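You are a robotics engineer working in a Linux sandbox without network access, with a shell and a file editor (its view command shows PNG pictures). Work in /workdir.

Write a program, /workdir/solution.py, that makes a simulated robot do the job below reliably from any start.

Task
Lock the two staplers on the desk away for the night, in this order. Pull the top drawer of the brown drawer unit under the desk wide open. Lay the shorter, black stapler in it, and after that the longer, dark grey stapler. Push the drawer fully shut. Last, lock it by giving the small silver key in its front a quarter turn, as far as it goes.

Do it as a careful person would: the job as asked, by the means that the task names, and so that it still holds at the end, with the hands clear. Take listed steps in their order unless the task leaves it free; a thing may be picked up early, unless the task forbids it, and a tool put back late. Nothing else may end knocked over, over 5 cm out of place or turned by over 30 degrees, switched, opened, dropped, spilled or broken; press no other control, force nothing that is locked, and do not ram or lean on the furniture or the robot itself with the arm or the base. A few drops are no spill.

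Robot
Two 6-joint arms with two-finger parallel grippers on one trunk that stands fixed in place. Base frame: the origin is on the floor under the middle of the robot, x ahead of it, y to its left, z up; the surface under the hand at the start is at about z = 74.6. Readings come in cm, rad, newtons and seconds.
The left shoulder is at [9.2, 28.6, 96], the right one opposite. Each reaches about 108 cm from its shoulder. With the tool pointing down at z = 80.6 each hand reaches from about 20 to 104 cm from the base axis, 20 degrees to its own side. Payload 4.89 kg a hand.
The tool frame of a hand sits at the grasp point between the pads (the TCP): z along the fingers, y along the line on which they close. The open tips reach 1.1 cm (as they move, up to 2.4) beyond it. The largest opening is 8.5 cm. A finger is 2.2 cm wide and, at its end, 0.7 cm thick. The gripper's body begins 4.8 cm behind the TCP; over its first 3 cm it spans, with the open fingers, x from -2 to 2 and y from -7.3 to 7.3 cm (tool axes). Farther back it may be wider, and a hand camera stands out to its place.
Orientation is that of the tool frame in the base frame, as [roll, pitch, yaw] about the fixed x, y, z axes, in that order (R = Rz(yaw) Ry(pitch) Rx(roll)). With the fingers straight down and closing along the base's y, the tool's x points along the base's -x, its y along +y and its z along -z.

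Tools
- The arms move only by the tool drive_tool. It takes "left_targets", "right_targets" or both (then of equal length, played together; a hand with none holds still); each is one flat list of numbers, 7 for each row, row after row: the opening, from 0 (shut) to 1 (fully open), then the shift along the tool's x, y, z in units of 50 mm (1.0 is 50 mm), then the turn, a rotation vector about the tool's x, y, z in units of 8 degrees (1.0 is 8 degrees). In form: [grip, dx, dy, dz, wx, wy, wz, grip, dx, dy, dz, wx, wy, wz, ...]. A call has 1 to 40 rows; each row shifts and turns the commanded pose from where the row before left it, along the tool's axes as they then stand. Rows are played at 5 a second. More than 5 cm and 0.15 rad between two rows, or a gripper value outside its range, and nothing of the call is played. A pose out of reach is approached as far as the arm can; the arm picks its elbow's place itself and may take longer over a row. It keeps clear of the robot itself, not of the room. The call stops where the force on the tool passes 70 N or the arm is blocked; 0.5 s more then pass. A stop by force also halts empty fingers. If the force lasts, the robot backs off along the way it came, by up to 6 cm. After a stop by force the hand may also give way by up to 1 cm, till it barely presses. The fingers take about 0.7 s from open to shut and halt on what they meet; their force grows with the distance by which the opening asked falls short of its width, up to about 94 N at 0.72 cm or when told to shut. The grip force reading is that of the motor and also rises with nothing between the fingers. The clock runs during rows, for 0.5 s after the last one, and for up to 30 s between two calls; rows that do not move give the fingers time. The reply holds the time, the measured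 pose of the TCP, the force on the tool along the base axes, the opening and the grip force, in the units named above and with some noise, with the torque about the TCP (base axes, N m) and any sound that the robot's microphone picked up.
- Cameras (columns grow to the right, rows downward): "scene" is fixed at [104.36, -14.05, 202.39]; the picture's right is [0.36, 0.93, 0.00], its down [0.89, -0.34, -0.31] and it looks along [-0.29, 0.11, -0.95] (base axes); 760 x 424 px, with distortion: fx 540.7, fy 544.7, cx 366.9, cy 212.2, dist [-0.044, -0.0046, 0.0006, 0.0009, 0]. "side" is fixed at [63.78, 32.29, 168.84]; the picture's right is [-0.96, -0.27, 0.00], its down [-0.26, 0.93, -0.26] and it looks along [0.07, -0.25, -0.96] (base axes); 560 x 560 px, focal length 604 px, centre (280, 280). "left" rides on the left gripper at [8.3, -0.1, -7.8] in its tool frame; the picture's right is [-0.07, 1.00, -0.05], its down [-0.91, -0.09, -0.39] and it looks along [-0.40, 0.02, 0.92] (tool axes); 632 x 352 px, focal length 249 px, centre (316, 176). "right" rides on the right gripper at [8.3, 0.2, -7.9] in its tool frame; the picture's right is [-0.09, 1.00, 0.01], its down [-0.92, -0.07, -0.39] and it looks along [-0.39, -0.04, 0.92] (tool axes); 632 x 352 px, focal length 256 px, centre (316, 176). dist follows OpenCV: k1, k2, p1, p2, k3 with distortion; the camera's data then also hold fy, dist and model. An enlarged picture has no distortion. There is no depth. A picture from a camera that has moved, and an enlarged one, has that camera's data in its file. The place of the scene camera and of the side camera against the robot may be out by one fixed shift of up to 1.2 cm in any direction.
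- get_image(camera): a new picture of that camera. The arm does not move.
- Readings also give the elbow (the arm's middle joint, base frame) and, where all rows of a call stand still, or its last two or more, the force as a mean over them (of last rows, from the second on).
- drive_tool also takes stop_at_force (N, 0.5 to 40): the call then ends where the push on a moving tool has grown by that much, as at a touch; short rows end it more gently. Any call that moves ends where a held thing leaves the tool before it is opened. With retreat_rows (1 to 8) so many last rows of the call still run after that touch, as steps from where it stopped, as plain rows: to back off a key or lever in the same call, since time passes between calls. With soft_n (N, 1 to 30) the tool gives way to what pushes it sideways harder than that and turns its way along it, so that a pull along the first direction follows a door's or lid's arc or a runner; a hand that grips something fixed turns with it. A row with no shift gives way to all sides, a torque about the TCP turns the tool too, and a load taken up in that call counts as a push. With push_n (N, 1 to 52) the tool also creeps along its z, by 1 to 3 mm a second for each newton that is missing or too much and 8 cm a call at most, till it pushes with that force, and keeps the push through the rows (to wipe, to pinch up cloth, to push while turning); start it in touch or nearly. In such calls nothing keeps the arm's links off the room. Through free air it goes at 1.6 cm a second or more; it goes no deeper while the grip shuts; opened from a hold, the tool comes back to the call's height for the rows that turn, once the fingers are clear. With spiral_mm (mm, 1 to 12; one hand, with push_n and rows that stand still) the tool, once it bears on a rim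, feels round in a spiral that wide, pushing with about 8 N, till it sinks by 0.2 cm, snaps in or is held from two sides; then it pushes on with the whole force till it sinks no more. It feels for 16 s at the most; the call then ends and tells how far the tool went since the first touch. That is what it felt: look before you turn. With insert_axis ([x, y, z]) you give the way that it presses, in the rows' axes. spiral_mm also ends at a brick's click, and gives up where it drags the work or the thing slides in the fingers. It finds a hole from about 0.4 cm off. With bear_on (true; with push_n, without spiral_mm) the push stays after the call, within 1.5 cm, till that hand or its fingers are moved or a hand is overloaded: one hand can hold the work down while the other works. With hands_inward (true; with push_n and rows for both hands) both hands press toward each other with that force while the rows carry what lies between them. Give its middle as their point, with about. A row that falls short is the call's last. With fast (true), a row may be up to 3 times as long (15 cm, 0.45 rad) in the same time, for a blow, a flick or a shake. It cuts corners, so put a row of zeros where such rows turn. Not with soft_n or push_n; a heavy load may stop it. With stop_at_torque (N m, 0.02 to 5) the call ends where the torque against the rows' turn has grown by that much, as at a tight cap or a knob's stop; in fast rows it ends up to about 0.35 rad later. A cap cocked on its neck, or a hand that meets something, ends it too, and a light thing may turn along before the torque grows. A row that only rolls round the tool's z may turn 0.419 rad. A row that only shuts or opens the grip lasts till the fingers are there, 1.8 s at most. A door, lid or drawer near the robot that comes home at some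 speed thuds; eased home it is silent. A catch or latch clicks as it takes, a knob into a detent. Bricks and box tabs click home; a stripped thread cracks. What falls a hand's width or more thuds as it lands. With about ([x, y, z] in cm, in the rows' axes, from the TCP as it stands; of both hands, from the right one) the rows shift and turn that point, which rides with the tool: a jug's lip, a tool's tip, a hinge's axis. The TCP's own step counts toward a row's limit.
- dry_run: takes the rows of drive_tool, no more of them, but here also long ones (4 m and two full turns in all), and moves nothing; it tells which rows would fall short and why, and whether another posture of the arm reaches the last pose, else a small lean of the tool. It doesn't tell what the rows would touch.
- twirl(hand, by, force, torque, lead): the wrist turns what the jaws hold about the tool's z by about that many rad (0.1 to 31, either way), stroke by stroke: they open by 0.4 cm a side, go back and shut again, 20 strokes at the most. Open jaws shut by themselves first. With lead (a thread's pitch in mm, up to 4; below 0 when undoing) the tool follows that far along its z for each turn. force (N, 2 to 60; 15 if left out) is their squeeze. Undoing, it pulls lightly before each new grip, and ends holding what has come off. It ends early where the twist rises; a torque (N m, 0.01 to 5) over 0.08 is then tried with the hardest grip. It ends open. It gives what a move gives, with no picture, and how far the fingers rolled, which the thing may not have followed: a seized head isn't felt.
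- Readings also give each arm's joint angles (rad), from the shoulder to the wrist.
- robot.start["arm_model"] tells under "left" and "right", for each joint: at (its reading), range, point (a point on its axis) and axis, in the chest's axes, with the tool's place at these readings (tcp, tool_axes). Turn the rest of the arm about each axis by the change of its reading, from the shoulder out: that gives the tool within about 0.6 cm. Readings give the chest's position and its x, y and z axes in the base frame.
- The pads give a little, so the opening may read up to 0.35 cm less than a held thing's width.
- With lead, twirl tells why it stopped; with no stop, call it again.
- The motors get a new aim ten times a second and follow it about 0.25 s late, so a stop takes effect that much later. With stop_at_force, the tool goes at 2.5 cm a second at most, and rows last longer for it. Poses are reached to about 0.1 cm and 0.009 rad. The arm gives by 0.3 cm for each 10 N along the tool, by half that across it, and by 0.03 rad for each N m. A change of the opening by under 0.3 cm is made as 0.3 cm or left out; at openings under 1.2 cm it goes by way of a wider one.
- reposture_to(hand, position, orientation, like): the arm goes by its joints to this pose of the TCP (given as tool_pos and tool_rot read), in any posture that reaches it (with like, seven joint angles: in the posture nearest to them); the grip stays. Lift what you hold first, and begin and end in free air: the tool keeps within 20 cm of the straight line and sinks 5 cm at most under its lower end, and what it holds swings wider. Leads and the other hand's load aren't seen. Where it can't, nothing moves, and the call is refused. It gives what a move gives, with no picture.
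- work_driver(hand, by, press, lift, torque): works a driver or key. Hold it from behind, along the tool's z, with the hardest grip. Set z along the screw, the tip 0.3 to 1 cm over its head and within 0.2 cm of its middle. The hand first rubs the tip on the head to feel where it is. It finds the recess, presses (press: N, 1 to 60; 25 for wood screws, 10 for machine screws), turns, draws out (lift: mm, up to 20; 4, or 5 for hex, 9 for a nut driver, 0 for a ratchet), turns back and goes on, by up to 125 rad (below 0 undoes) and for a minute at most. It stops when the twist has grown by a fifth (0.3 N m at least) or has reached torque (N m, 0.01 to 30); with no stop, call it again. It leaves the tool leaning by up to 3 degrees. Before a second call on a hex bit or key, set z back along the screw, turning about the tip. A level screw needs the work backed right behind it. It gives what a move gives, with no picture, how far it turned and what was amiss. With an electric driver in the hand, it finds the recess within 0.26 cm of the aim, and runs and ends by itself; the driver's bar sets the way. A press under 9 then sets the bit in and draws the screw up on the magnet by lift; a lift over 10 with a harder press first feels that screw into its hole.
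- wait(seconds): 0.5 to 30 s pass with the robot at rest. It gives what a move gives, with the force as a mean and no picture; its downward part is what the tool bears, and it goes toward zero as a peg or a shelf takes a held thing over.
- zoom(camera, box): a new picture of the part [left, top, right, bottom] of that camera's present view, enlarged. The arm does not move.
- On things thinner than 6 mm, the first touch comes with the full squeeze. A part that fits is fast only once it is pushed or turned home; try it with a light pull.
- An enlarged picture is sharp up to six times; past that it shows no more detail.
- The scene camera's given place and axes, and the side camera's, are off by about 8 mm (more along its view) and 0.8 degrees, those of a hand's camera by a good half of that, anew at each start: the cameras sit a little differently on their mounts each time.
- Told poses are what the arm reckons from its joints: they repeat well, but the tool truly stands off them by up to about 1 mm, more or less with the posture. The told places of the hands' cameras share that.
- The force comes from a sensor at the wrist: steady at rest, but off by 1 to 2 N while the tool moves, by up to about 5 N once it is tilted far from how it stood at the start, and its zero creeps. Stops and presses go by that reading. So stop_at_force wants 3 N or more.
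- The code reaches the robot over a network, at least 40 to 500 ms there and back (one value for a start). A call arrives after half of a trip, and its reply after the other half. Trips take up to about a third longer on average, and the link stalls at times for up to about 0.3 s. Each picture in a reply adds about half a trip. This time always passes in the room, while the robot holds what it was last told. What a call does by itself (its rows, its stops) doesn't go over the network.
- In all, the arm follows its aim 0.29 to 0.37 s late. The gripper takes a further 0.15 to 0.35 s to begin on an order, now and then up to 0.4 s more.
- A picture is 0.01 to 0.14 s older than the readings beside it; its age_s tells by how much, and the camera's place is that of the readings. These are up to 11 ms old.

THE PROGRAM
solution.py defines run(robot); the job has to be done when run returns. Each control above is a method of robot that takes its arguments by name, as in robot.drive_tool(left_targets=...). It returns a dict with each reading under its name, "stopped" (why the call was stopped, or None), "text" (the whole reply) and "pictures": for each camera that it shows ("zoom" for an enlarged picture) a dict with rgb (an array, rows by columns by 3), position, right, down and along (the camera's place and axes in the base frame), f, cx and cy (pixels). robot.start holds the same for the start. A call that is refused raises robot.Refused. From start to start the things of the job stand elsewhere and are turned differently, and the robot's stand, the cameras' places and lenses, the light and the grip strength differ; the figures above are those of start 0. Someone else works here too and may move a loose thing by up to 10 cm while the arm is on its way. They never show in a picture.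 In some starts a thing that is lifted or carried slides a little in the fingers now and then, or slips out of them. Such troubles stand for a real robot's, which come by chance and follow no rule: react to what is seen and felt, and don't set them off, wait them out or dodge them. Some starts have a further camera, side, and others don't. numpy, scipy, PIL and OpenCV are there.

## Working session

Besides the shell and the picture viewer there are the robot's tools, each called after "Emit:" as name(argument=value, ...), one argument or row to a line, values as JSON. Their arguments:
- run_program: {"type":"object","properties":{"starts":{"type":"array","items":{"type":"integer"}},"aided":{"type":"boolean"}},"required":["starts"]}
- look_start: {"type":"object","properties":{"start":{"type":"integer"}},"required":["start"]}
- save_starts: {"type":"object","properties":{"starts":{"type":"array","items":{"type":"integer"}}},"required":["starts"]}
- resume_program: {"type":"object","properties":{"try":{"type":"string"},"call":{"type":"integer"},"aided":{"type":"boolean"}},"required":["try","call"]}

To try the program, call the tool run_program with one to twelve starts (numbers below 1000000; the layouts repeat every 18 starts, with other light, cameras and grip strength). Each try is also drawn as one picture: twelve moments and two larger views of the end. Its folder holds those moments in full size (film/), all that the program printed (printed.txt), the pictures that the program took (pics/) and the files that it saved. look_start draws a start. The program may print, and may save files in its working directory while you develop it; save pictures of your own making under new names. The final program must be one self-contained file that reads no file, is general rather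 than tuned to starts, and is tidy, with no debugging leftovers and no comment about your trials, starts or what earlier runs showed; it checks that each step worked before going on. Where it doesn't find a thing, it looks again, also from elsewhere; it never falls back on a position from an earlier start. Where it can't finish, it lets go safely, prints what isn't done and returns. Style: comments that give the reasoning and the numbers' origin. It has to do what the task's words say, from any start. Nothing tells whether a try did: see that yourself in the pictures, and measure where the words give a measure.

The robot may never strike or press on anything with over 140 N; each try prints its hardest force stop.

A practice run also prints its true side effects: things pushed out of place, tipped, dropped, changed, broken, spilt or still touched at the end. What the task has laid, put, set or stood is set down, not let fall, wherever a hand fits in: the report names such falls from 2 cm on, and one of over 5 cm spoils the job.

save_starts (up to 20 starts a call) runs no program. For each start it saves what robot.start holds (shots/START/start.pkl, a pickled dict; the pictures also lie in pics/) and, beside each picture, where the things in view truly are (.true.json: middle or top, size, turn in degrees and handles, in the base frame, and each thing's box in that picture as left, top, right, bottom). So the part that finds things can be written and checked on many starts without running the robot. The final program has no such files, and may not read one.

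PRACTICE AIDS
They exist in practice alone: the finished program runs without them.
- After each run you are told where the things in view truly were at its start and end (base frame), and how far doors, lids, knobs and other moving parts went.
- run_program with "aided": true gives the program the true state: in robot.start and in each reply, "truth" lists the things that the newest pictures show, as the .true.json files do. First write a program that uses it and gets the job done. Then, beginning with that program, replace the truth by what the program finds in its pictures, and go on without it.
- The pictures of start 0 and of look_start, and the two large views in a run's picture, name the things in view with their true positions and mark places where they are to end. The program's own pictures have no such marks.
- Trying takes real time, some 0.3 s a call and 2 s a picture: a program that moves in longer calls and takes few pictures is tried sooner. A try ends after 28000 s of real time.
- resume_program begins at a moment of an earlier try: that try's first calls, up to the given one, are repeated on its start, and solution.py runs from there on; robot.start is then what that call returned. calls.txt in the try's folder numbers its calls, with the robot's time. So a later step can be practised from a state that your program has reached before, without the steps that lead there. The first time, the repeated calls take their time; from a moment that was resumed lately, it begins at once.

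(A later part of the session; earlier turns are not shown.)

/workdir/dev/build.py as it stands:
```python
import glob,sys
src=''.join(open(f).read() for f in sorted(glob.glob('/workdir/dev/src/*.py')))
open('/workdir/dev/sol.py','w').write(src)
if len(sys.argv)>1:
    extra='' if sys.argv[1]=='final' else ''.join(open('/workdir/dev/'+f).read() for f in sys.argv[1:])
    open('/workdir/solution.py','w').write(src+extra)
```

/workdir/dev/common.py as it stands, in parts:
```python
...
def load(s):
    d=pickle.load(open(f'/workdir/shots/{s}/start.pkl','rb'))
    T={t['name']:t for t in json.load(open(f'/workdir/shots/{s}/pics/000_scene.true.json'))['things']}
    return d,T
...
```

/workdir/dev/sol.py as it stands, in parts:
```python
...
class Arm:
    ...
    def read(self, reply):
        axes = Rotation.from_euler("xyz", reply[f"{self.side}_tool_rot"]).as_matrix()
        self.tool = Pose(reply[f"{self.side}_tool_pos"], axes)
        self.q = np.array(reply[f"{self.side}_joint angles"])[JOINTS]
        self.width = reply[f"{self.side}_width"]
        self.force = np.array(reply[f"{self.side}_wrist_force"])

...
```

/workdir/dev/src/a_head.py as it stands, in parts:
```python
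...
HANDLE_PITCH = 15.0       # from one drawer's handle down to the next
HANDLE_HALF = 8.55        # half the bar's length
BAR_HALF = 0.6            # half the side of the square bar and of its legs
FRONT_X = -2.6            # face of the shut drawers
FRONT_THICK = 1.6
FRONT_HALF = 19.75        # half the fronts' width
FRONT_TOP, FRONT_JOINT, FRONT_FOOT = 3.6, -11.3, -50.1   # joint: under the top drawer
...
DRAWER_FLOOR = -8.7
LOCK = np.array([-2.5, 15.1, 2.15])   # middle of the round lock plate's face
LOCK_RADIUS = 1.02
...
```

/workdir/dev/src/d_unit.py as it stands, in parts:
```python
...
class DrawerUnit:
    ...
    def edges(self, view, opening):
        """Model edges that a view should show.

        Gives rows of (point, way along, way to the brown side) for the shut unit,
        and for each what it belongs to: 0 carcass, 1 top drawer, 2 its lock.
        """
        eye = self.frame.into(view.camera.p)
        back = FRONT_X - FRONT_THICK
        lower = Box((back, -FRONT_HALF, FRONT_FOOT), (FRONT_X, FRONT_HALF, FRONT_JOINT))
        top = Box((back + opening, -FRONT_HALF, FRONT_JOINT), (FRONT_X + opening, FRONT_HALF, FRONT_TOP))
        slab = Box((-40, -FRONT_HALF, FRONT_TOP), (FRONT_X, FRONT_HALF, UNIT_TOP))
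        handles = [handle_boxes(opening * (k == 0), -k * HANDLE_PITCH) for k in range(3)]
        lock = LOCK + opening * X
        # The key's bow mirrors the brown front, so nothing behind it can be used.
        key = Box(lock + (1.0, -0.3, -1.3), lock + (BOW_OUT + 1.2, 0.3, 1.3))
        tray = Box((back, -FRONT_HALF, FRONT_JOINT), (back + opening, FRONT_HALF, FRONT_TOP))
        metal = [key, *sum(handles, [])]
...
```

```bash
cd /workdir/dev && cat cal.py cal2.py t_edge.py; cat xlib.py; cat e2.py
```

```text
from common import *
import sol
from sol import *
NAMES=['HANDLE_HALF','HANDLE_PITCH','barz','barx','FRONT_HALF','FRONT_FOOT','FRONT_X','FRONT_THICK','lockx','locky','lockz','LOCK_RADIUS']
def basis(P,parts):
    S=sol;B=np.zeros((len(P),3,12)); x,y,z=P.T
    h=(np.abs(y)<9)&(z>-35)&(z<1)&(x>S.FRONT_X+.01)&(parts<2); k=np.round(-z/S.HANDLE_PITCH); f=~h&(parts<2); l=parts==2
    B[:,1,0]=h*(np.abs(y)>7.2)*np.sign(y); B[:,2,1]=-k*h; B[:,2,2]=h*(z+k*S.HANDLE_PITCH)/.6; B[:,0,3]=h*(np.abs(x)<.7)*x/.6
    B[:,1,4]=f*y/20; B[:,2,5]=f*(z<S.FRONT_FOOT+.1); B[:,0,6]=f|l; B[:,0,7]=-1.*f*(x<S.FRONT_X-1)
    B[:,0,8]=l;B[:,1,9]=l;B[:,2,10]=l;B[:,:,11]=l[:,None]*(P-S.LOCK)
    return B
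def calibrate(Us):
    Ms=[[U.match(v,w,U.openings[k],.5 if np.linalg.norm(v.camera.p-U.origin)<22 else 1.5) for v,w,k in U.views] for U in Us]
    Bs=[[basis(m['points'],m['parts']) for m in M] for M in Ms]
    x0=np.hstack([np.zeros(12)]+[np.hstack([U.origin,U.yaw,U.mount]) for U in Us])
    def res(x):
        r=[];pr=[x[:12]/2]
        for i,U in enumerate(Us):
            y=x[12+10*i:22+10*i];U.origin,U.yaw,U.mount=y[:3],y[3],y[4:]; pr.append(y[4:]/([.25]*3+[.26*DEG]*3))
            for (v,w,k),m,B in zip(U.views,Ms[i],Bs[i]):
                v.correct(U.mount); r.append(U.misses(v,U.openings[k],dict(m,points=m['points']+B@x[:12])))
        r=np.hstack(r); return np.hstack([np.sign(r)*np.sqrt(2*np.log1p(r**2/2))]+pr)
    s=least_squares(res,x0,x_scale='jac'); sd=np.sqrt(np.diag(np.linalg.inv(s.jac.T@s.jac)))
    print({n:'%.2f+-%.2f'%(v,e) for n,v,e in zip(NAMES,s.x,sd)},'rms',s.fun.std().round(2),len(s.fun)); return s.x[:12]
if __name__=='__main__':
    V=run_views('../runs/003_start0',0,'far far_z top top_z front keyL keyL_z keyF keyF_z'.split())+run_views('../runs/004_start0',0,'pre shut key16 key16_z key8 key8_z key0 key0_z'.split())
    d,T=load(0);F=true_frame(T); V.append(View(d['pictures']['left'],[Arm(d,'left')]))
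    U=DrawerUnit(F.p,heading(F.R[:,0])); U.mount=np.array([.15,.23,.38,.26*DEG,.29*DEG,.15*DEG]); U.add(*V)
    for it in range(2):
        U.size=1;U.lock_shift*=0;U.openings=[0]
        dx=calibrate([U])
        for n,v in zip(NAMES,dx):
            if n.isupper(): setattr(sol,n,getattr(sol,n)+v)
        sol.LOCK=sol.LOCK+dx[8:11]+[dx[6],0,0]
        print(F.into(U.origin),wrap(U.yaw-heading(F.R[:,0]))/DEG,U.mount[:3],U.mount[3:]/DEG,U.size,U.lock_shift,U.openings)
    print({n:round(float(getattr(sol,n)),2) for n in NAMES if n.isupper()},sol.LOCK,F.into(U.lock),F.into(T['drawer key']['pivot']))
    sheet([draw_unit(U,v,w,0) for v,w,k in U.views if getattr(v,'name','') in('far','top','pre','key16_z','key8_z','key0_z')])
from cal import *
V=run_views('../runs/003_start0',0,'far far_z top top_z'.split())+run_views('../runs/004_start0',0,'pre shut'.split())
d,T=load(0);F=true_frame(T)
U=DrawerUnit(F.out([.1,0,0]),heading(F.R[:,0])+.25*DEG); U.mount=np.array([.16,.22,.39,.24*DEG,.27*DEG,.15*DEG])
ims=[]
for v in V:
    v.correct(U.mount); w=v.warmth(1); m=U.match(v,w,0,1.5); r=U.misses(v,0,m)*np.hypot(.5,.05*m['per_cm'])/m['per_cm']; y=m['points'][:,1]
    print(v.name,[(n,int(k.sum()),np.percentile(r[k],[20,50,80]) if k.any() else None) for n,k in(('L',y<-19.7),('hl',(y<-8.5)&(y>-8.6)),('hr',(y>8.5)&(y<8.6)),('R',y>19.7))])
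    if v.name in('far','top'): ims+=[draw_unit(U,v,w,0,1.5),cv2.cvtColor(np.clip(128+w*400,0,255).astype(np.uint8),cv2.COLOR_GRAY2BGR)]
sheet(ims,2)
from common import *
import sol,time
from sol import *
for s in starts():
    d,T=load(s);F=true_frame(T);arms=[Arm(d,h) for h in('left','right')]
    for a in arms:
        q=a.solve([a.tool]); assert np.abs(q-a.q).max()<.01 and np.abs(a.poses(a.q)[0].R-a.tool.R).max()<.01
    out=[];t=time.time()
    for cams in(('left','right','scene','side'),('left','right','scene'),('left','right')):
        e=find_desk_edge([View(d['pictures'][c],arms) for c in cams])
        if e is None: out.append(None); continue
        n,p=e; out.append(np.array([wrap(heading(n)-heading(F.R[:,0]))/DEG,(p-F.p)@n]))
        if len(cams)==3: n0,p0=n,p
    t=time.time()-t
    f0=Pose(p0-DESK_EDGE*n0+HANDLE_HEIGHT*Z,spin(Z,heading(n0))); U=DrawerUnit(f0.out([0,f0.into(arms[0].shoulder)[1]-35,0]),heading(n0))
    v=View(d['pictures']['left'],arms); ok=U.search(v); r=[ok,F.into(U.origin)]
    if ok:
        U.add(v,reaches=(2,1,.4)); r+=[F.into(U.origin),round(wrap(U.yaw-heading(F.R[:,0]))/DEG,1),np.array([U.opening,U.agreement(0),U.agreement(1)])]
    print(s,*out,'%.1fs'%t,*r)
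class X:
    def __init__(s,robot):
        s.r=robot; s.now=robot.start; s.k={h:Kin(robot.start,h) for h in('left','right')}; s.g={h:s.now[h+'_width']/8.5 for h in s.k}; s.pics=[]
        s.T={}
        s.truth(robot.start)
    def truth(s,r):
        t=r.get('truth')
        if t:
            for x in (t['things'] if isinstance(t,dict) else t): s.T[x['name']]=x
    def frame(s):
        D=s.T['top drawer']; ax=unit(D['axis']); return np.array(D['handles'][0])-ax*D['now'],ax,np.array([ax[1],-ax[0],0])
    def q(s,h): return np.array(s.now[h+'_joint angles'])[[0,1,3,4,5,6]]
    def pose(s,h): return np.array(s.now[h+'_tool_pos']),Rot.from_euler('xyz',s.now[h+'_tool_rot']).as_matrix()
    def rep(s,h,tag=''):
        n=s.now; print(tag,'t',n['t'],n[h+'_tool_pos'],'F',n[h+'_wrist_force'],'M',n[h+'_wrist_torque'],'w',n[h+'_width'],n[h+'_finger_force'],n['stopped'],[l for l in n['text'].split('\n') if not l.startswith(('left_','right_','chest','t:','left joints','right joints'))],[k for k in n if k not in s.r.start and 'allow' not in k])
    def rows(s,h,poses,step=4.5,ang=.14):
        p,R=s.pose(h); out=[]
        for p1,R1 in poses:
            rv=Rot.from_matrix(R.T@R1).as_rotvec(); n=max(1,int(np.ceil(max(np.linalg.norm(p1-p)/step,np.linalg.norm(rv)/ang))))
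            dp=(p1-p)/n
            for i in range(n):
                out.append([min(1,s.g[h]),*(R.T@dp/5),*(np.degrees(rv)/n/8)]); R=R@Rot.from_rotvec(rv/n).as_matrix()
            p=p1
        return out
    def drive(s,h,poses,step=4.5,ang=.14,tag='drive',**kw):
        rows=s.rows(h,poses,step,ang)
        for i in range(0,len(rows),40):
            s.now=s.r.drive_tool(**{h+'_targets':[float(v) for r in rows[i:i+40] for v in r]},**kw); s.truth(s.now)
            if s.now['stopped']: break
        p,R=s.pose(h); s.rep(h,f'{tag} n={len(rows)} err {p-poses[-1][0]} {Rot.from_matrix(R.T@poses[-1][1]).magnitude():.3f}')
    def grip(s,h,w,n=1,**kw):
        s.g[h]=w/8.5; s.now=s.r.drive_tool(**{h+'_targets':[s.g[h],0,0,0,0,0,0]*n},**kw); s.rep(h,f'grip {w}')
    def sol(s,h,p,R,br):
        c=[q for q in s.k[h].ik(p,R) if q[4]*br>0]
        return min(c,key=lambda q:np.abs(q-s.q(h)).sum())
    def go(s,h,p,R,br=1,rep=False):
        q0=s.q(h); q1=s.sol(h,p,R,br); path=[q0+(q1-q0)*t for t in np.linspace(0,1,int(np.abs(q1-q0).max()/.1)+2)[1:]]
        c=min(clearance(s.k[h],q,*s.frame(),s.T['top drawer']['now']) for q in path); print('go',q0,q1,c)
        assert c[0]>1
        if rep or q0[4]*q1[4]<0:
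            s.now=s.r.reposture_to(hand=h,position=p.tolist(),orientation=Rot.from_matrix(R).as_euler('xyz').tolist(),like=np.insert(q1,2,0).tolist()); s.rep(h,'reposture')
        else: s.drive(h,[s.k[h].fk(q)[:2] for q in path])
        print('   dq',s.q(h)-q1)
    def pic(s,cam,name,box=None):
        r=s.r.zoom(camera=cam,box=[int(b) for b in box]) if box is not None else s.r.get_image(camera=cam); s.truth(r)
        p=dict(r['pictures']['zoom' if box is not None else cam]); p['name']=name; p['T']=dict(s.T); p['read']={k:v for k,v in s.now.items() if k not in('pictures','truth')}
        s.pics.append(p); pickle.dump(s.pics,open('pics.pkl','wb')); print('pic',name,p['rgb'].shape,p['f'],p['cx'],p['cy'],r.get('t'),[k for k in r if not k.startswith(('left_','right_'))] if len(s.pics)<3 else '')
        return p
    def zoomat(s,cam,name,X,half):
        p=s.pic(cam,name); d=X-p['position']; z=d@p['along']; x=p['cx']+p['f']*(d@p['right'])/z; y=p['cy']+p['f']*(d@p['down'])/z; r=half*p['f']/z
        H,W=p['rgb'].shape[:2]
        return s.pic(cam,name+'_z',[max(0,x-r),max(0,y-r),min(W,x+r),min(H,y+r)])
def run(robot):
    x=X(robot); h,a,u=x.frame(); key=h-15.1*u+2.15*UP
    Z=lambda t:-a*np.cos(np.radians(t))-UP*np.sin(np.radians(t))
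    z=Z(35); R=axes(z,-u); g=h-2.5*u-1.1*z
    for sx in (1,-1): print(x.k['left'].ik(g,axes(z,sx*u)))
    x.go('left',g-14*z+3*UP,R); x.grip('left',3.6); x.pic('left','pre')
    x.drive('left',[(g-2*z,R)],3); x.drive('left',[(g,R)],.5,stop_at_force=6); x.pic('left','at')
    x.grip('left',0,4,soft_n=5); x.pic('left','grip'); x.zoomat('side','sgrip',h,12)
    p,R1=x.pose('left'); print(p-g)
    for d in (.5,1,2,4): x.drive('left',[(p+d*a,R1)],.25,tag='pull')
    x.drive('left',[(p+30*a,R1)],2,tag='pull')
    x.drive('left',[(p+38*a,R1)],.4,tag='pull',stop_at_force=10); p2,R2=x.pose('left'); print((p2-p)@a)
    x.grip('left',3.6); x.drive('left',[(p2-6*z,R2)],2); x.pic('left','rel'); print(x.T['top drawer'])
    x.drive('left',[(p2-6*z+18*UP,R2)])
    x.go('left',h+18*a+22*UP,axes(-UP,a)); x.pic('left','in'); x.zoomat('side','sin',h+15*a,28)
    x.grip('left',0); x.pic('left','shutf')
    x.drive('left',[(h+14*a-3*UP,axes(-UP,a))]); x.drive('left',[(h+14*a-13*UP,axes(-UP,a))],.4,stop_at_force=4,tag='floor'); print(x.pose('left')[0]-h)
    x.drive('left',[(h+14*a+24*UP,axes(-UP,a))]);x.grip('left',8.5)
    for nm,hh in(('grey stapler',3.0),('black stapler',3.0),('black stapler',4.0)):
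        S=x.T[nm]; c=np.array(S['centre']); c[2]=S['foot_top_z'][0]; yaw=np.radians(S['yaw']); l=np.array([-np.sin(yaw),np.cos(yaw),0])
        if l[0]>0: l=-l
        Rg=axes(-UP,l)
        x.go('right',c+UP*14,Rg); x.pic('right',nm[:4]+'over')
        x.drive('right',[(c+hh*UP,Rg)],2); x.grip('right',2.6); x.pic('right',nm[:4]+'grip')
        x.drive('right',[(c+(hh+5)*UP,Rg)],1); x.now=robot.wait(seconds=.5); x.rep('right'); x.pic('right',nm[:4]+'lift'); x.zoomat('side',nm[:4]+'s',c+8*UP,12); print(x.T[nm],x.T[nm+' lever']['now'])
        x.drive('right',[(c+(hh+1)*UP,Rg)],1);x.drive('right',[(c+(hh-1)*UP,Rg)],.15,stop_at_force=3); x.pic('right','dn'); print(x.T[nm],x.T[nm+' lever']['now'])
        x.grip('right',8.5); x.drive('right',[(c+UP*14,Rg)])
    x.go('right',np.array([50,-40,100.]),axes(-UP,np.array([-1.,0,0])))
    x.go('left',p2-6*z+18*UP,R2); x.grip('left',3.6); x.drive('left',[(p2-6*z,R2),(p2,R2)],2); x.grip('left',0,4,soft_n=5)
    x.drive('left',[(p+3*a,R1)],2,tag='push'); x.drive('left',[(p-1*a,R1)],.2,tag='push',stop_at_force=20); p3,R3=x.pose('left'); print((p3-p)@a)
    x.grip('left',3.6); x.drive('left',[(p3-20*z,R3)],3); x.pic('left','shut'); print(x.T['top drawer'])
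    z=Z(20); Rk=axes(z,UP); print(x.k['left'].ik(key,Rk),x.k['left'].ik(key,turn(-a,1.6)@Rk))
    x.go('left',key+22*a+15*UP,Rk,br=-1)
    for t in (1.57,.8,0): x.go('left',key+5*a,turn(-a,t)@Rk,br=-1); x.zoomat('left','key%.0f'%(t*10),key-2*a,4)
    g=key-.3*a-1.3*z
    x.drive('left',[(g-2*z,Rk)],2); x.drive('left',[(g,Rk)],.5,stop_at_force=5); x.grip('left',0,4,soft_n=3); x.zoomat('left','kg',key,5)
    p,R=x.pose('left'); c=p+1.3*R[:,2]; print(p-g)
    for t0,t1 in ((0,.4),(.4,.8),(.8,1.3),(1.3,1.8)):
        x.drive('left',[(c+turn(-a,t)@(p-c),turn(-a,t)@R) for t in np.arange(t0+.04,t1+.01,.04)],stop_at_torque=.5,tag='turn')
        x.pic('left','kt'); print(x.T['drawer key']['now'],np.degrees(Rot.from_matrix(x.pose('left')[1]@R.T).as_rotvec()@-a))
        if x.now['stopped']: break
    x.grip('left',3.6); p,R=x.pose('left'); x.drive('left',[(p+6*a,R)],2); x.zoomat('left','kend',key-2*a,4)
```

```bash
cd /workdir/dev && python3 - <<'E'
import re
p='src/a_head.py'; s=open(p).read()
s=s.replace("HANDLE_HALF = 8.55 ","HANDLE_HALF = 8.2  ").replace("FRONT_X = -2.6 ","FRONT_X = -2.5 ")
s=s.replace("FRONT_HALF = 19.75        # half the fronts' width","FRONT_LEFT, FRONT_RIGHT = -20.45, 19.45")
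s=s.replace("[-2.5, 15.1, 2.15]","[-2.5, 14.83, 2.13]").replace("-50.1","-50.0")
open(p,'w').write(s)
p='src/d_unit.py'; s=open(p).read()
s=s.replace("-FRONT_HALF","FRONT_LEFT").replace("FRONT_HALF","FRONT_RIGHT")
open(p,'w').write(s)
p='cal.py'; s=open(p).read()
s=s.replace("'FRONT_HALF'","'FRONT_RIGHT'").replace("'LOCK_RADIUS']","'LOCK_RADIUS','FRONT_LEFT']").replace("B[:,1,4]=f*y/20","B[:,1,4]=f*(y>19); B[:,1,12]=f*(y<-19)").replace("3,12)","3,13)").replace("zeros(12)","zeros(13)").replace("x[:12]","x[:13]").replace("12+10*i:22+10*i","13+10*i:23+10*i").replace("7.2","6.9")
open(p,'w').write(s)
E
python3 build.py; python3 cal.py; python3 t_edge.py | cut -c1-220 | head -20
python3 - <<'E'
import sys; sys.path.insert(0,'/workdir/dev')
from common import *
for s in (0,1,2,3,18,19,20,21,36,51):
    d,T=load(s); print(s,[(k,T[k].get('size'),T[k].get('foot_top_z')) for k in ('black stapler','grey stapler','top drawer')])
print(json.dumps(T)[:3000])
E
```

```text
{'HANDLE_HALF': '-0.02+-0.01', 'HANDLE_PITCH': '-0.02+-0.01', 'barz': '-0.07+-0.01', 'barx': '0.06+-0.01', 'FRONT_RIGHT': '-0.09+-0.02', 'FRONT_FOOT': '-0.23+-0.06', 'FRONT_X': '-0.16+-0.02', 'FRONT_THICK': '-0.09+-0.07', 'lockx': '0.07+-0.02', 'locky': '-0.04+-0.01', 'lockz': '0.00+-0.01', 'LOCK_RADIUS': '0.00+-0.00', 'FRONT_LEFT': '-0.36+-0.03'} rms 0.88 2092
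[0.11 0.35 0.02] -0.05338043070466228 [0.17 0.21 0.39] [0.22 0.24 0.16] 1 [-0.  0.  0.] [0]
{'HANDLE_HALF': '-0.00+-0.01', 'HANDLE_PITCH': '0.00+-0.01', 'barz': '-0.07+-0.01', 'barx': '0.07+-0.01', 'FRONT_RIGHT': '0.00+-0.01', 'FRONT_FOOT': '0.03+-0.06', 'FRONT_X': '0.01+-0.02', 'FRONT_THICK': '0.02+-0.07', 'lockx': '-0.02+-0.02', 'locky': '0.00+-0.01', 'lockz': '-0.00+-0.01', 'LOCK_RADIUS': '0.00+-0.00', 'FRONT_LEFT': '0.03+-0.03'} rms 0.89 2192
[0.11 0.35 0.02] -0.06034851876828803 [0.18 0.21 0.38] [0.22 0.23 0.17] 1 [-0.  0.  0.] [0]
{'HANDLE_HALF': 8.18, 'HANDLE_PITCH': 14.98, 'FRONT_RIGHT': 19.36, 'FRONT_FOOT': -50.2, 'FRONT_X': -2.64, 'FRONT_THICK': 1.52, 'LOCK_RADIUS': 1.03, 'FRONT_LEFT': -20.78} [-2.59 14.79  2.13] [-2.47 15.14  2.15] [-2.51 15.11  2.2 ]
0 [-0.65 -4.07] [-0.15 -2.84] [ 1.85 -2.45] 0.3s True [-1.34 -0.3  -1.2 ] [0.32 0.9  0.99] 0.8 [0.17 0.95 0.96]
1 [ 0.22 -5.17] [ 0.22 -5.17] [-0.28 -4.9 ] 0.3s True [-1.17 -0.33 -1.3 ] [-0.27  0.73  0.16] 0.0 [-0.01  0.94  0.98]
2 [-0.15 -4.05] [-0.15 -4.05] [ 0.35 -3.31] 0.3s True [-1.05 -0.18 -2.2 ] [0.07 0.66 0.61] -0.1 [-0.1   0.84  0.79]
3 [-0.31 -4.68] [-0.31 -4.68] [ 0.19 -3.97] 0.3s True [-1.68  0.33 -2.1 ] [-0.45  1.16  0.22] -0.0 [0.18 0.95 0.99]
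4 [-0.36 -4.16] [-0.36 -4.16] [-0.86 -4.93] 0.3s True [-0.67 -0.95 -1.3 ] [-0.52 -0.1   0.61] 0.3 [-0.09  0.69  1.  ]
5 [ 0.34 -2.42] [ 0.34 -2.42] [ 1.34 -1.94] 0.3s True [-0.41 -0.8  -0.8 ] [0.23 0.36 0.56] 0.3 [-0.01  0.9   0.99]
6 [-0.28 -3.85] [ 0.22 -3.57] [2.22 0.02] 0.3s True [-0.07  0.04  0.  ] [-0.11  0.47  0.31] 0.2 [0.05 0.95 0.98]
7 [-0.43 -1.89] [-0.43 -1.89] [ 1.07 -2.66] 0.3s True [-0.38  0.75 -0.6 ] [-0.01  0.9  -0.18] -0.4 [0.21 0.84 0.89]
8 [ 0.35 -3.75] [ 0.35 -3.75] [ 1.35 -2.23] 0.2s True [-0.25 -0.93 -0.2 ] [0.49 0.32 1.2 ] 1.3 [0.14 0.92 0.95]
9 [-0.14 -4.62] [-0.14 -4.62] [-0.14 -4.12] 0.3s True [-0.12  0.65 -0.8 ] [-0.31  0.48  0.18] 0.3 [-0.14  0.7   1.  ]
10 [ 0.48 -2.96] [ 0.48 -2.96] [-0.02 -3.66] 0.2s True [ 0.05 -1.14  0.1 ] [ 0.57 -0.76  0.97] 1.0 [0.   0.94 0.96]
11 [ 1.41 -2.05] [ 1.41 -2.05] [ 0.41 -3.43] 0.2s True [-1.55 -0.09 -0.9 ] [-0.28  0.91  1.74] 0.1 [0.03 0.9  0.96]
12 [ 0.97 -2.54] [ 0.97 -2.54] [ 0.47 -3.27] 0.3s True [ 0.45  0.83 -0.8 ] [0.72 0.88 0.26] 0.2 [-0.01  0.94  0.97]
13 [ 0.81 -3.25] [ 0.81 -3.25] [ 2.81 -1.01] 0.3s True [0.74 0.27 0.  ] [0.51 0.39 0.14] 0.3 [-0.02  0.96  0.96]
14 [ 0.29 -3.22] [ 0.29 -3.22] [ 0.29 -3.22] 0.3s True [0.28 0.96 0.8 ] [0.37 0.7  0.48] 0.5 [-0.08  0.81  0.9 ]
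15 [ 0.36 -2.78] [ 0.86 -2.07] [ 0.86 -2.07] 0.3s True [ 0.43  0.4  -1.3 ] [1.05 0.74 0.88] 0.2 [0.06 0.92 0.97]
16 [ 0.22 -2.99] [ 1.22 -3.01] [ 1.22 -2.51] 0.3s True [ 0.01 -0.67 -0.1 ] [0.56 0.42 0.5 ] 0.9 [0.12 0.94 0.96]
17 [ 0.63 -5.26] [ 0.13 -6.04] [ 0.13 -4.04] 0.3s True [-1.54 -0.19 -1.2 ] [-0.19  0.33  1.14] 0.4 [0.18 0.95 0.97]
18 [-0.15 -3.34] [ 0.85 -2.39] [ 0.85 -2.89] 0.3s True [-0.89 -0.14 -1.2 ] [-0.21  0.62  0.34] 0.2 [0.08 0.97 0.99]
19 [-1.28 -5.87] [-1.28 -5.87] [ 1.22 -2.73] 0.3s True [-0.37  0.15 -0.3 ] [0.4  0.58 0.84] 0.2 [-0.01  0.87  0.93]
0 [('black stapler', [3.4, 11.8, 3.2], [74.6, 77.8]), ('grey stapler', [4.2, 13.8, 3.2], [74.6, 77.8]), ('top drawer', None, None)]
1 [('black stapler', [3.4, 11.8, 3.2], [75.7, 78.9]), ('grey stapler', [4.2, 13.8, 3.2], [75.7, 78.9]), ('top drawer', None, None)]
2 [('black stapler', [3.4, 11.8, 3.2], [75.6, 78.8]), ('grey stapler', [4.2, 13.8, 3.2], [75.6, 78.8]), ('top drawer', None, None)]
3 [('black stapler', [3.4, 11.8, 3.2], [75.5, 78.7]), ('grey stapler', [4.2, 13.8, 3.2], [75.5, 78.7]), ('top drawer', None, None)]
18 [('black stapler', [3.4, 11.8, 3.2], [74.6, 77.8]), ('grey stapler', [4.2, 13.8, 3.2], [74.6, 77.8]), ('top drawer', None, None)]
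19 [('black stapler', [3.4, 11.8, 3.2], [75.7, 78.9]), ('grey stapler', [4.2, 13.8, 3.2], [75.7, 78.9]), ('top drawer', None, None)]
20 [('black stapler', [3.4, 11.8, 3.2], [75.6, 78.8]), ('grey stapler', [4.2, 13.8, 3.2], [75.6, 78.8]), ('top drawer', None, None)]
21 [('black stapler', [3.4, 11.8, 3.2], [75.5, 78.7]), ('grey stapler', [4.2, 13.8, 3.2], [75.5, 78.7]), ('top drawer', None, None)]
36 [('black stapler', [3.4, 11.8, 3.2], [74.6, 77.8]), ('grey stapler', [4.2, 13.8, 3.2], [74.6, 77.8]), ('top drawer', None, None)]
51 [('black stapler', [3.4, 11.8, 3.2], [75.7, 78.9]), ('grey stapler', [4.2, 13.8, 3.2], [75.7, 78.9]), ('top drawer', None, None)]
{"top drawer": {"name": "top drawer", "centre": [59.7, 87.7, 50.3], "handles": [[39.2, 85.6, 56.4]], "moves": "slides", "axis": [-1.0, -0.09, 0.0], "now": 0.0, "shut_open": [0.0, 35.0], "box": [412, 269, 525, 358]}, "black stapler": {"name": "black stapler", "centre": [57.1, 50.9, 77.3], "size": [3.4, 11.8, 3.2], "yaw": 0.0, "tilt": 0, "foot_top_z": [75.7, 78.9], "box": [281, 225, 335, 283]}, "grey stapler": {"name": "grey stapler", "centre": [58.1, 18.3, 77.3], "size": [4.2, 13.8, 3.2], "yaw": -114.0, "tilt": 0, "foot_top_z": [75.7, 78.9], "box": [154, 100, 226, 145]}, "drawer key": {"name": "drawer key", "centre": [44.2, 70.9, 58.6], "handles": [[40.8, 70.6, 58.5]], "moves": "turns", "axis": [1.0, 0.09, 0.0], "pivot": [43.0, 70.8, 58.5], "now": 0.0, "shut_open": [0.0, 90.0], "box": [434, 271, 445, 283]}, "black stapler lever": {"name": "black stapler lever", "centre": [57.1, 51.4, 79.8], "handles": [[57.1, 54.6, 81.0]], "moves": "turns", "axis": [-1.0, -0.01, 0.0], "pivot": [57.2, 46.2, 78.5], "now": -0.0, "shut_open": [0.0, 12.0], "box": [277, 223, 332, 282]}, "black stapler magazine": {"name": "black stapler magazine",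 "centre": [57.1, 50.6, 78.8], "moves": "turns", "axis": [-1.0, -0.01, 0.0], "pivot": [57.2, 46.2, 78.5], "now": 0.0, "shut_open": [0.0, 8.0]}, "black stapler tray": {"name": "black stapler tray", "centre": [57.1, 52.1, 78.3], "handles": [[57.1, 56.0, 78.5]], "moves": "slides", "axis": [-0.01, 1.0, 0.0], "now": 0.02, "shut_open": [0.0, 8.2]}, "black stapler release button": {"name": "black stapler release button", "centre": [57.2, 44.9, 77.2], "handles": [[57.2, 44.7, 77.2]], "moves": "slides", "axis": [-0.01, 1.0, 0.0], "now": -0.0, "shut_open": [0.0, 0.3]}, "grey stapler lever": {"name": "grey stapler lever", "centre": [58.8, 18.0, 80.0], "handles": [[62.0, 16.5, 81.5]], "moves": "turns", "axis": [0.4, 0.91, 0.0], "pivot": [52.8, 20.6, 78.5], "now": -0.0, "shut_open": [0.0, 10.0], "box": [142, 99, 224, 140]}, "grey stapler release button": {"name": "grey stapler release button", "centre": [51.7, 21.1, 77.2], "handles": [[51.4, 21.2, 77.2]], "moves": "slides", "axis": [0.91, -0.4, 0.0], "now": -0.0, "shut_open": [0.0, 0.3]}}
```

```bash
cd /workdir/dev && python3 - <<'E'
p='src/a_head.py'; s=open(p).read()
s=s.replace("FRONT_X = -2.5 ","FRONT_X = -2.6 ").replace("-20.45, 19.45","-20.75, 19.4").replace("[-2.5, 14.83, 2.13]","[-2.6, 14.8, 2.13]").replace("-50.0","-50.2")
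open(p,'w').write(s)
E
python3 build.py; cat sheet.py; python3 sheet.py ../runs/004_start0 3 in sin rel greyover greygrip greylift blacover blacgrip greys
```

```text
import pickle,sys,cv2,numpy as np
P=pickle.load(open(sys.argv[1]+'/pics.pkl','rb')); names=sys.argv[3:]; nc=int(sys.argv[2])
ims=[]
for p in P:
    if names and p['name'] not in names: continue
    im=p['rgb'][:,:,::-1]; im=(255*(im/255)**.7).astype(np.uint8)
    if im.shape[:2]!=(352,632):
        k=min(352/im.shape[0],632/im.shape[1]); im=cv2.resize(im,None,fx=k,fy=k,interpolation=cv2.INTER_AREA); im=np.pad(im,((0,352-im.shape[0]),(0,632-im.shape[1]),(0,0)))
    im=im.copy(); cv2.putText(im,p['name'],(5,20),0,.7,(0,255,255),2); ims.append(im)
while len(ims)%nc: ims.append(ims[0]*0)
cv2.imwrite('/workdir/dev/sheet.png',np.vstack([np.hstack(ims[i:i+nc]) for i in range(0,len(ims),nc)]))
```

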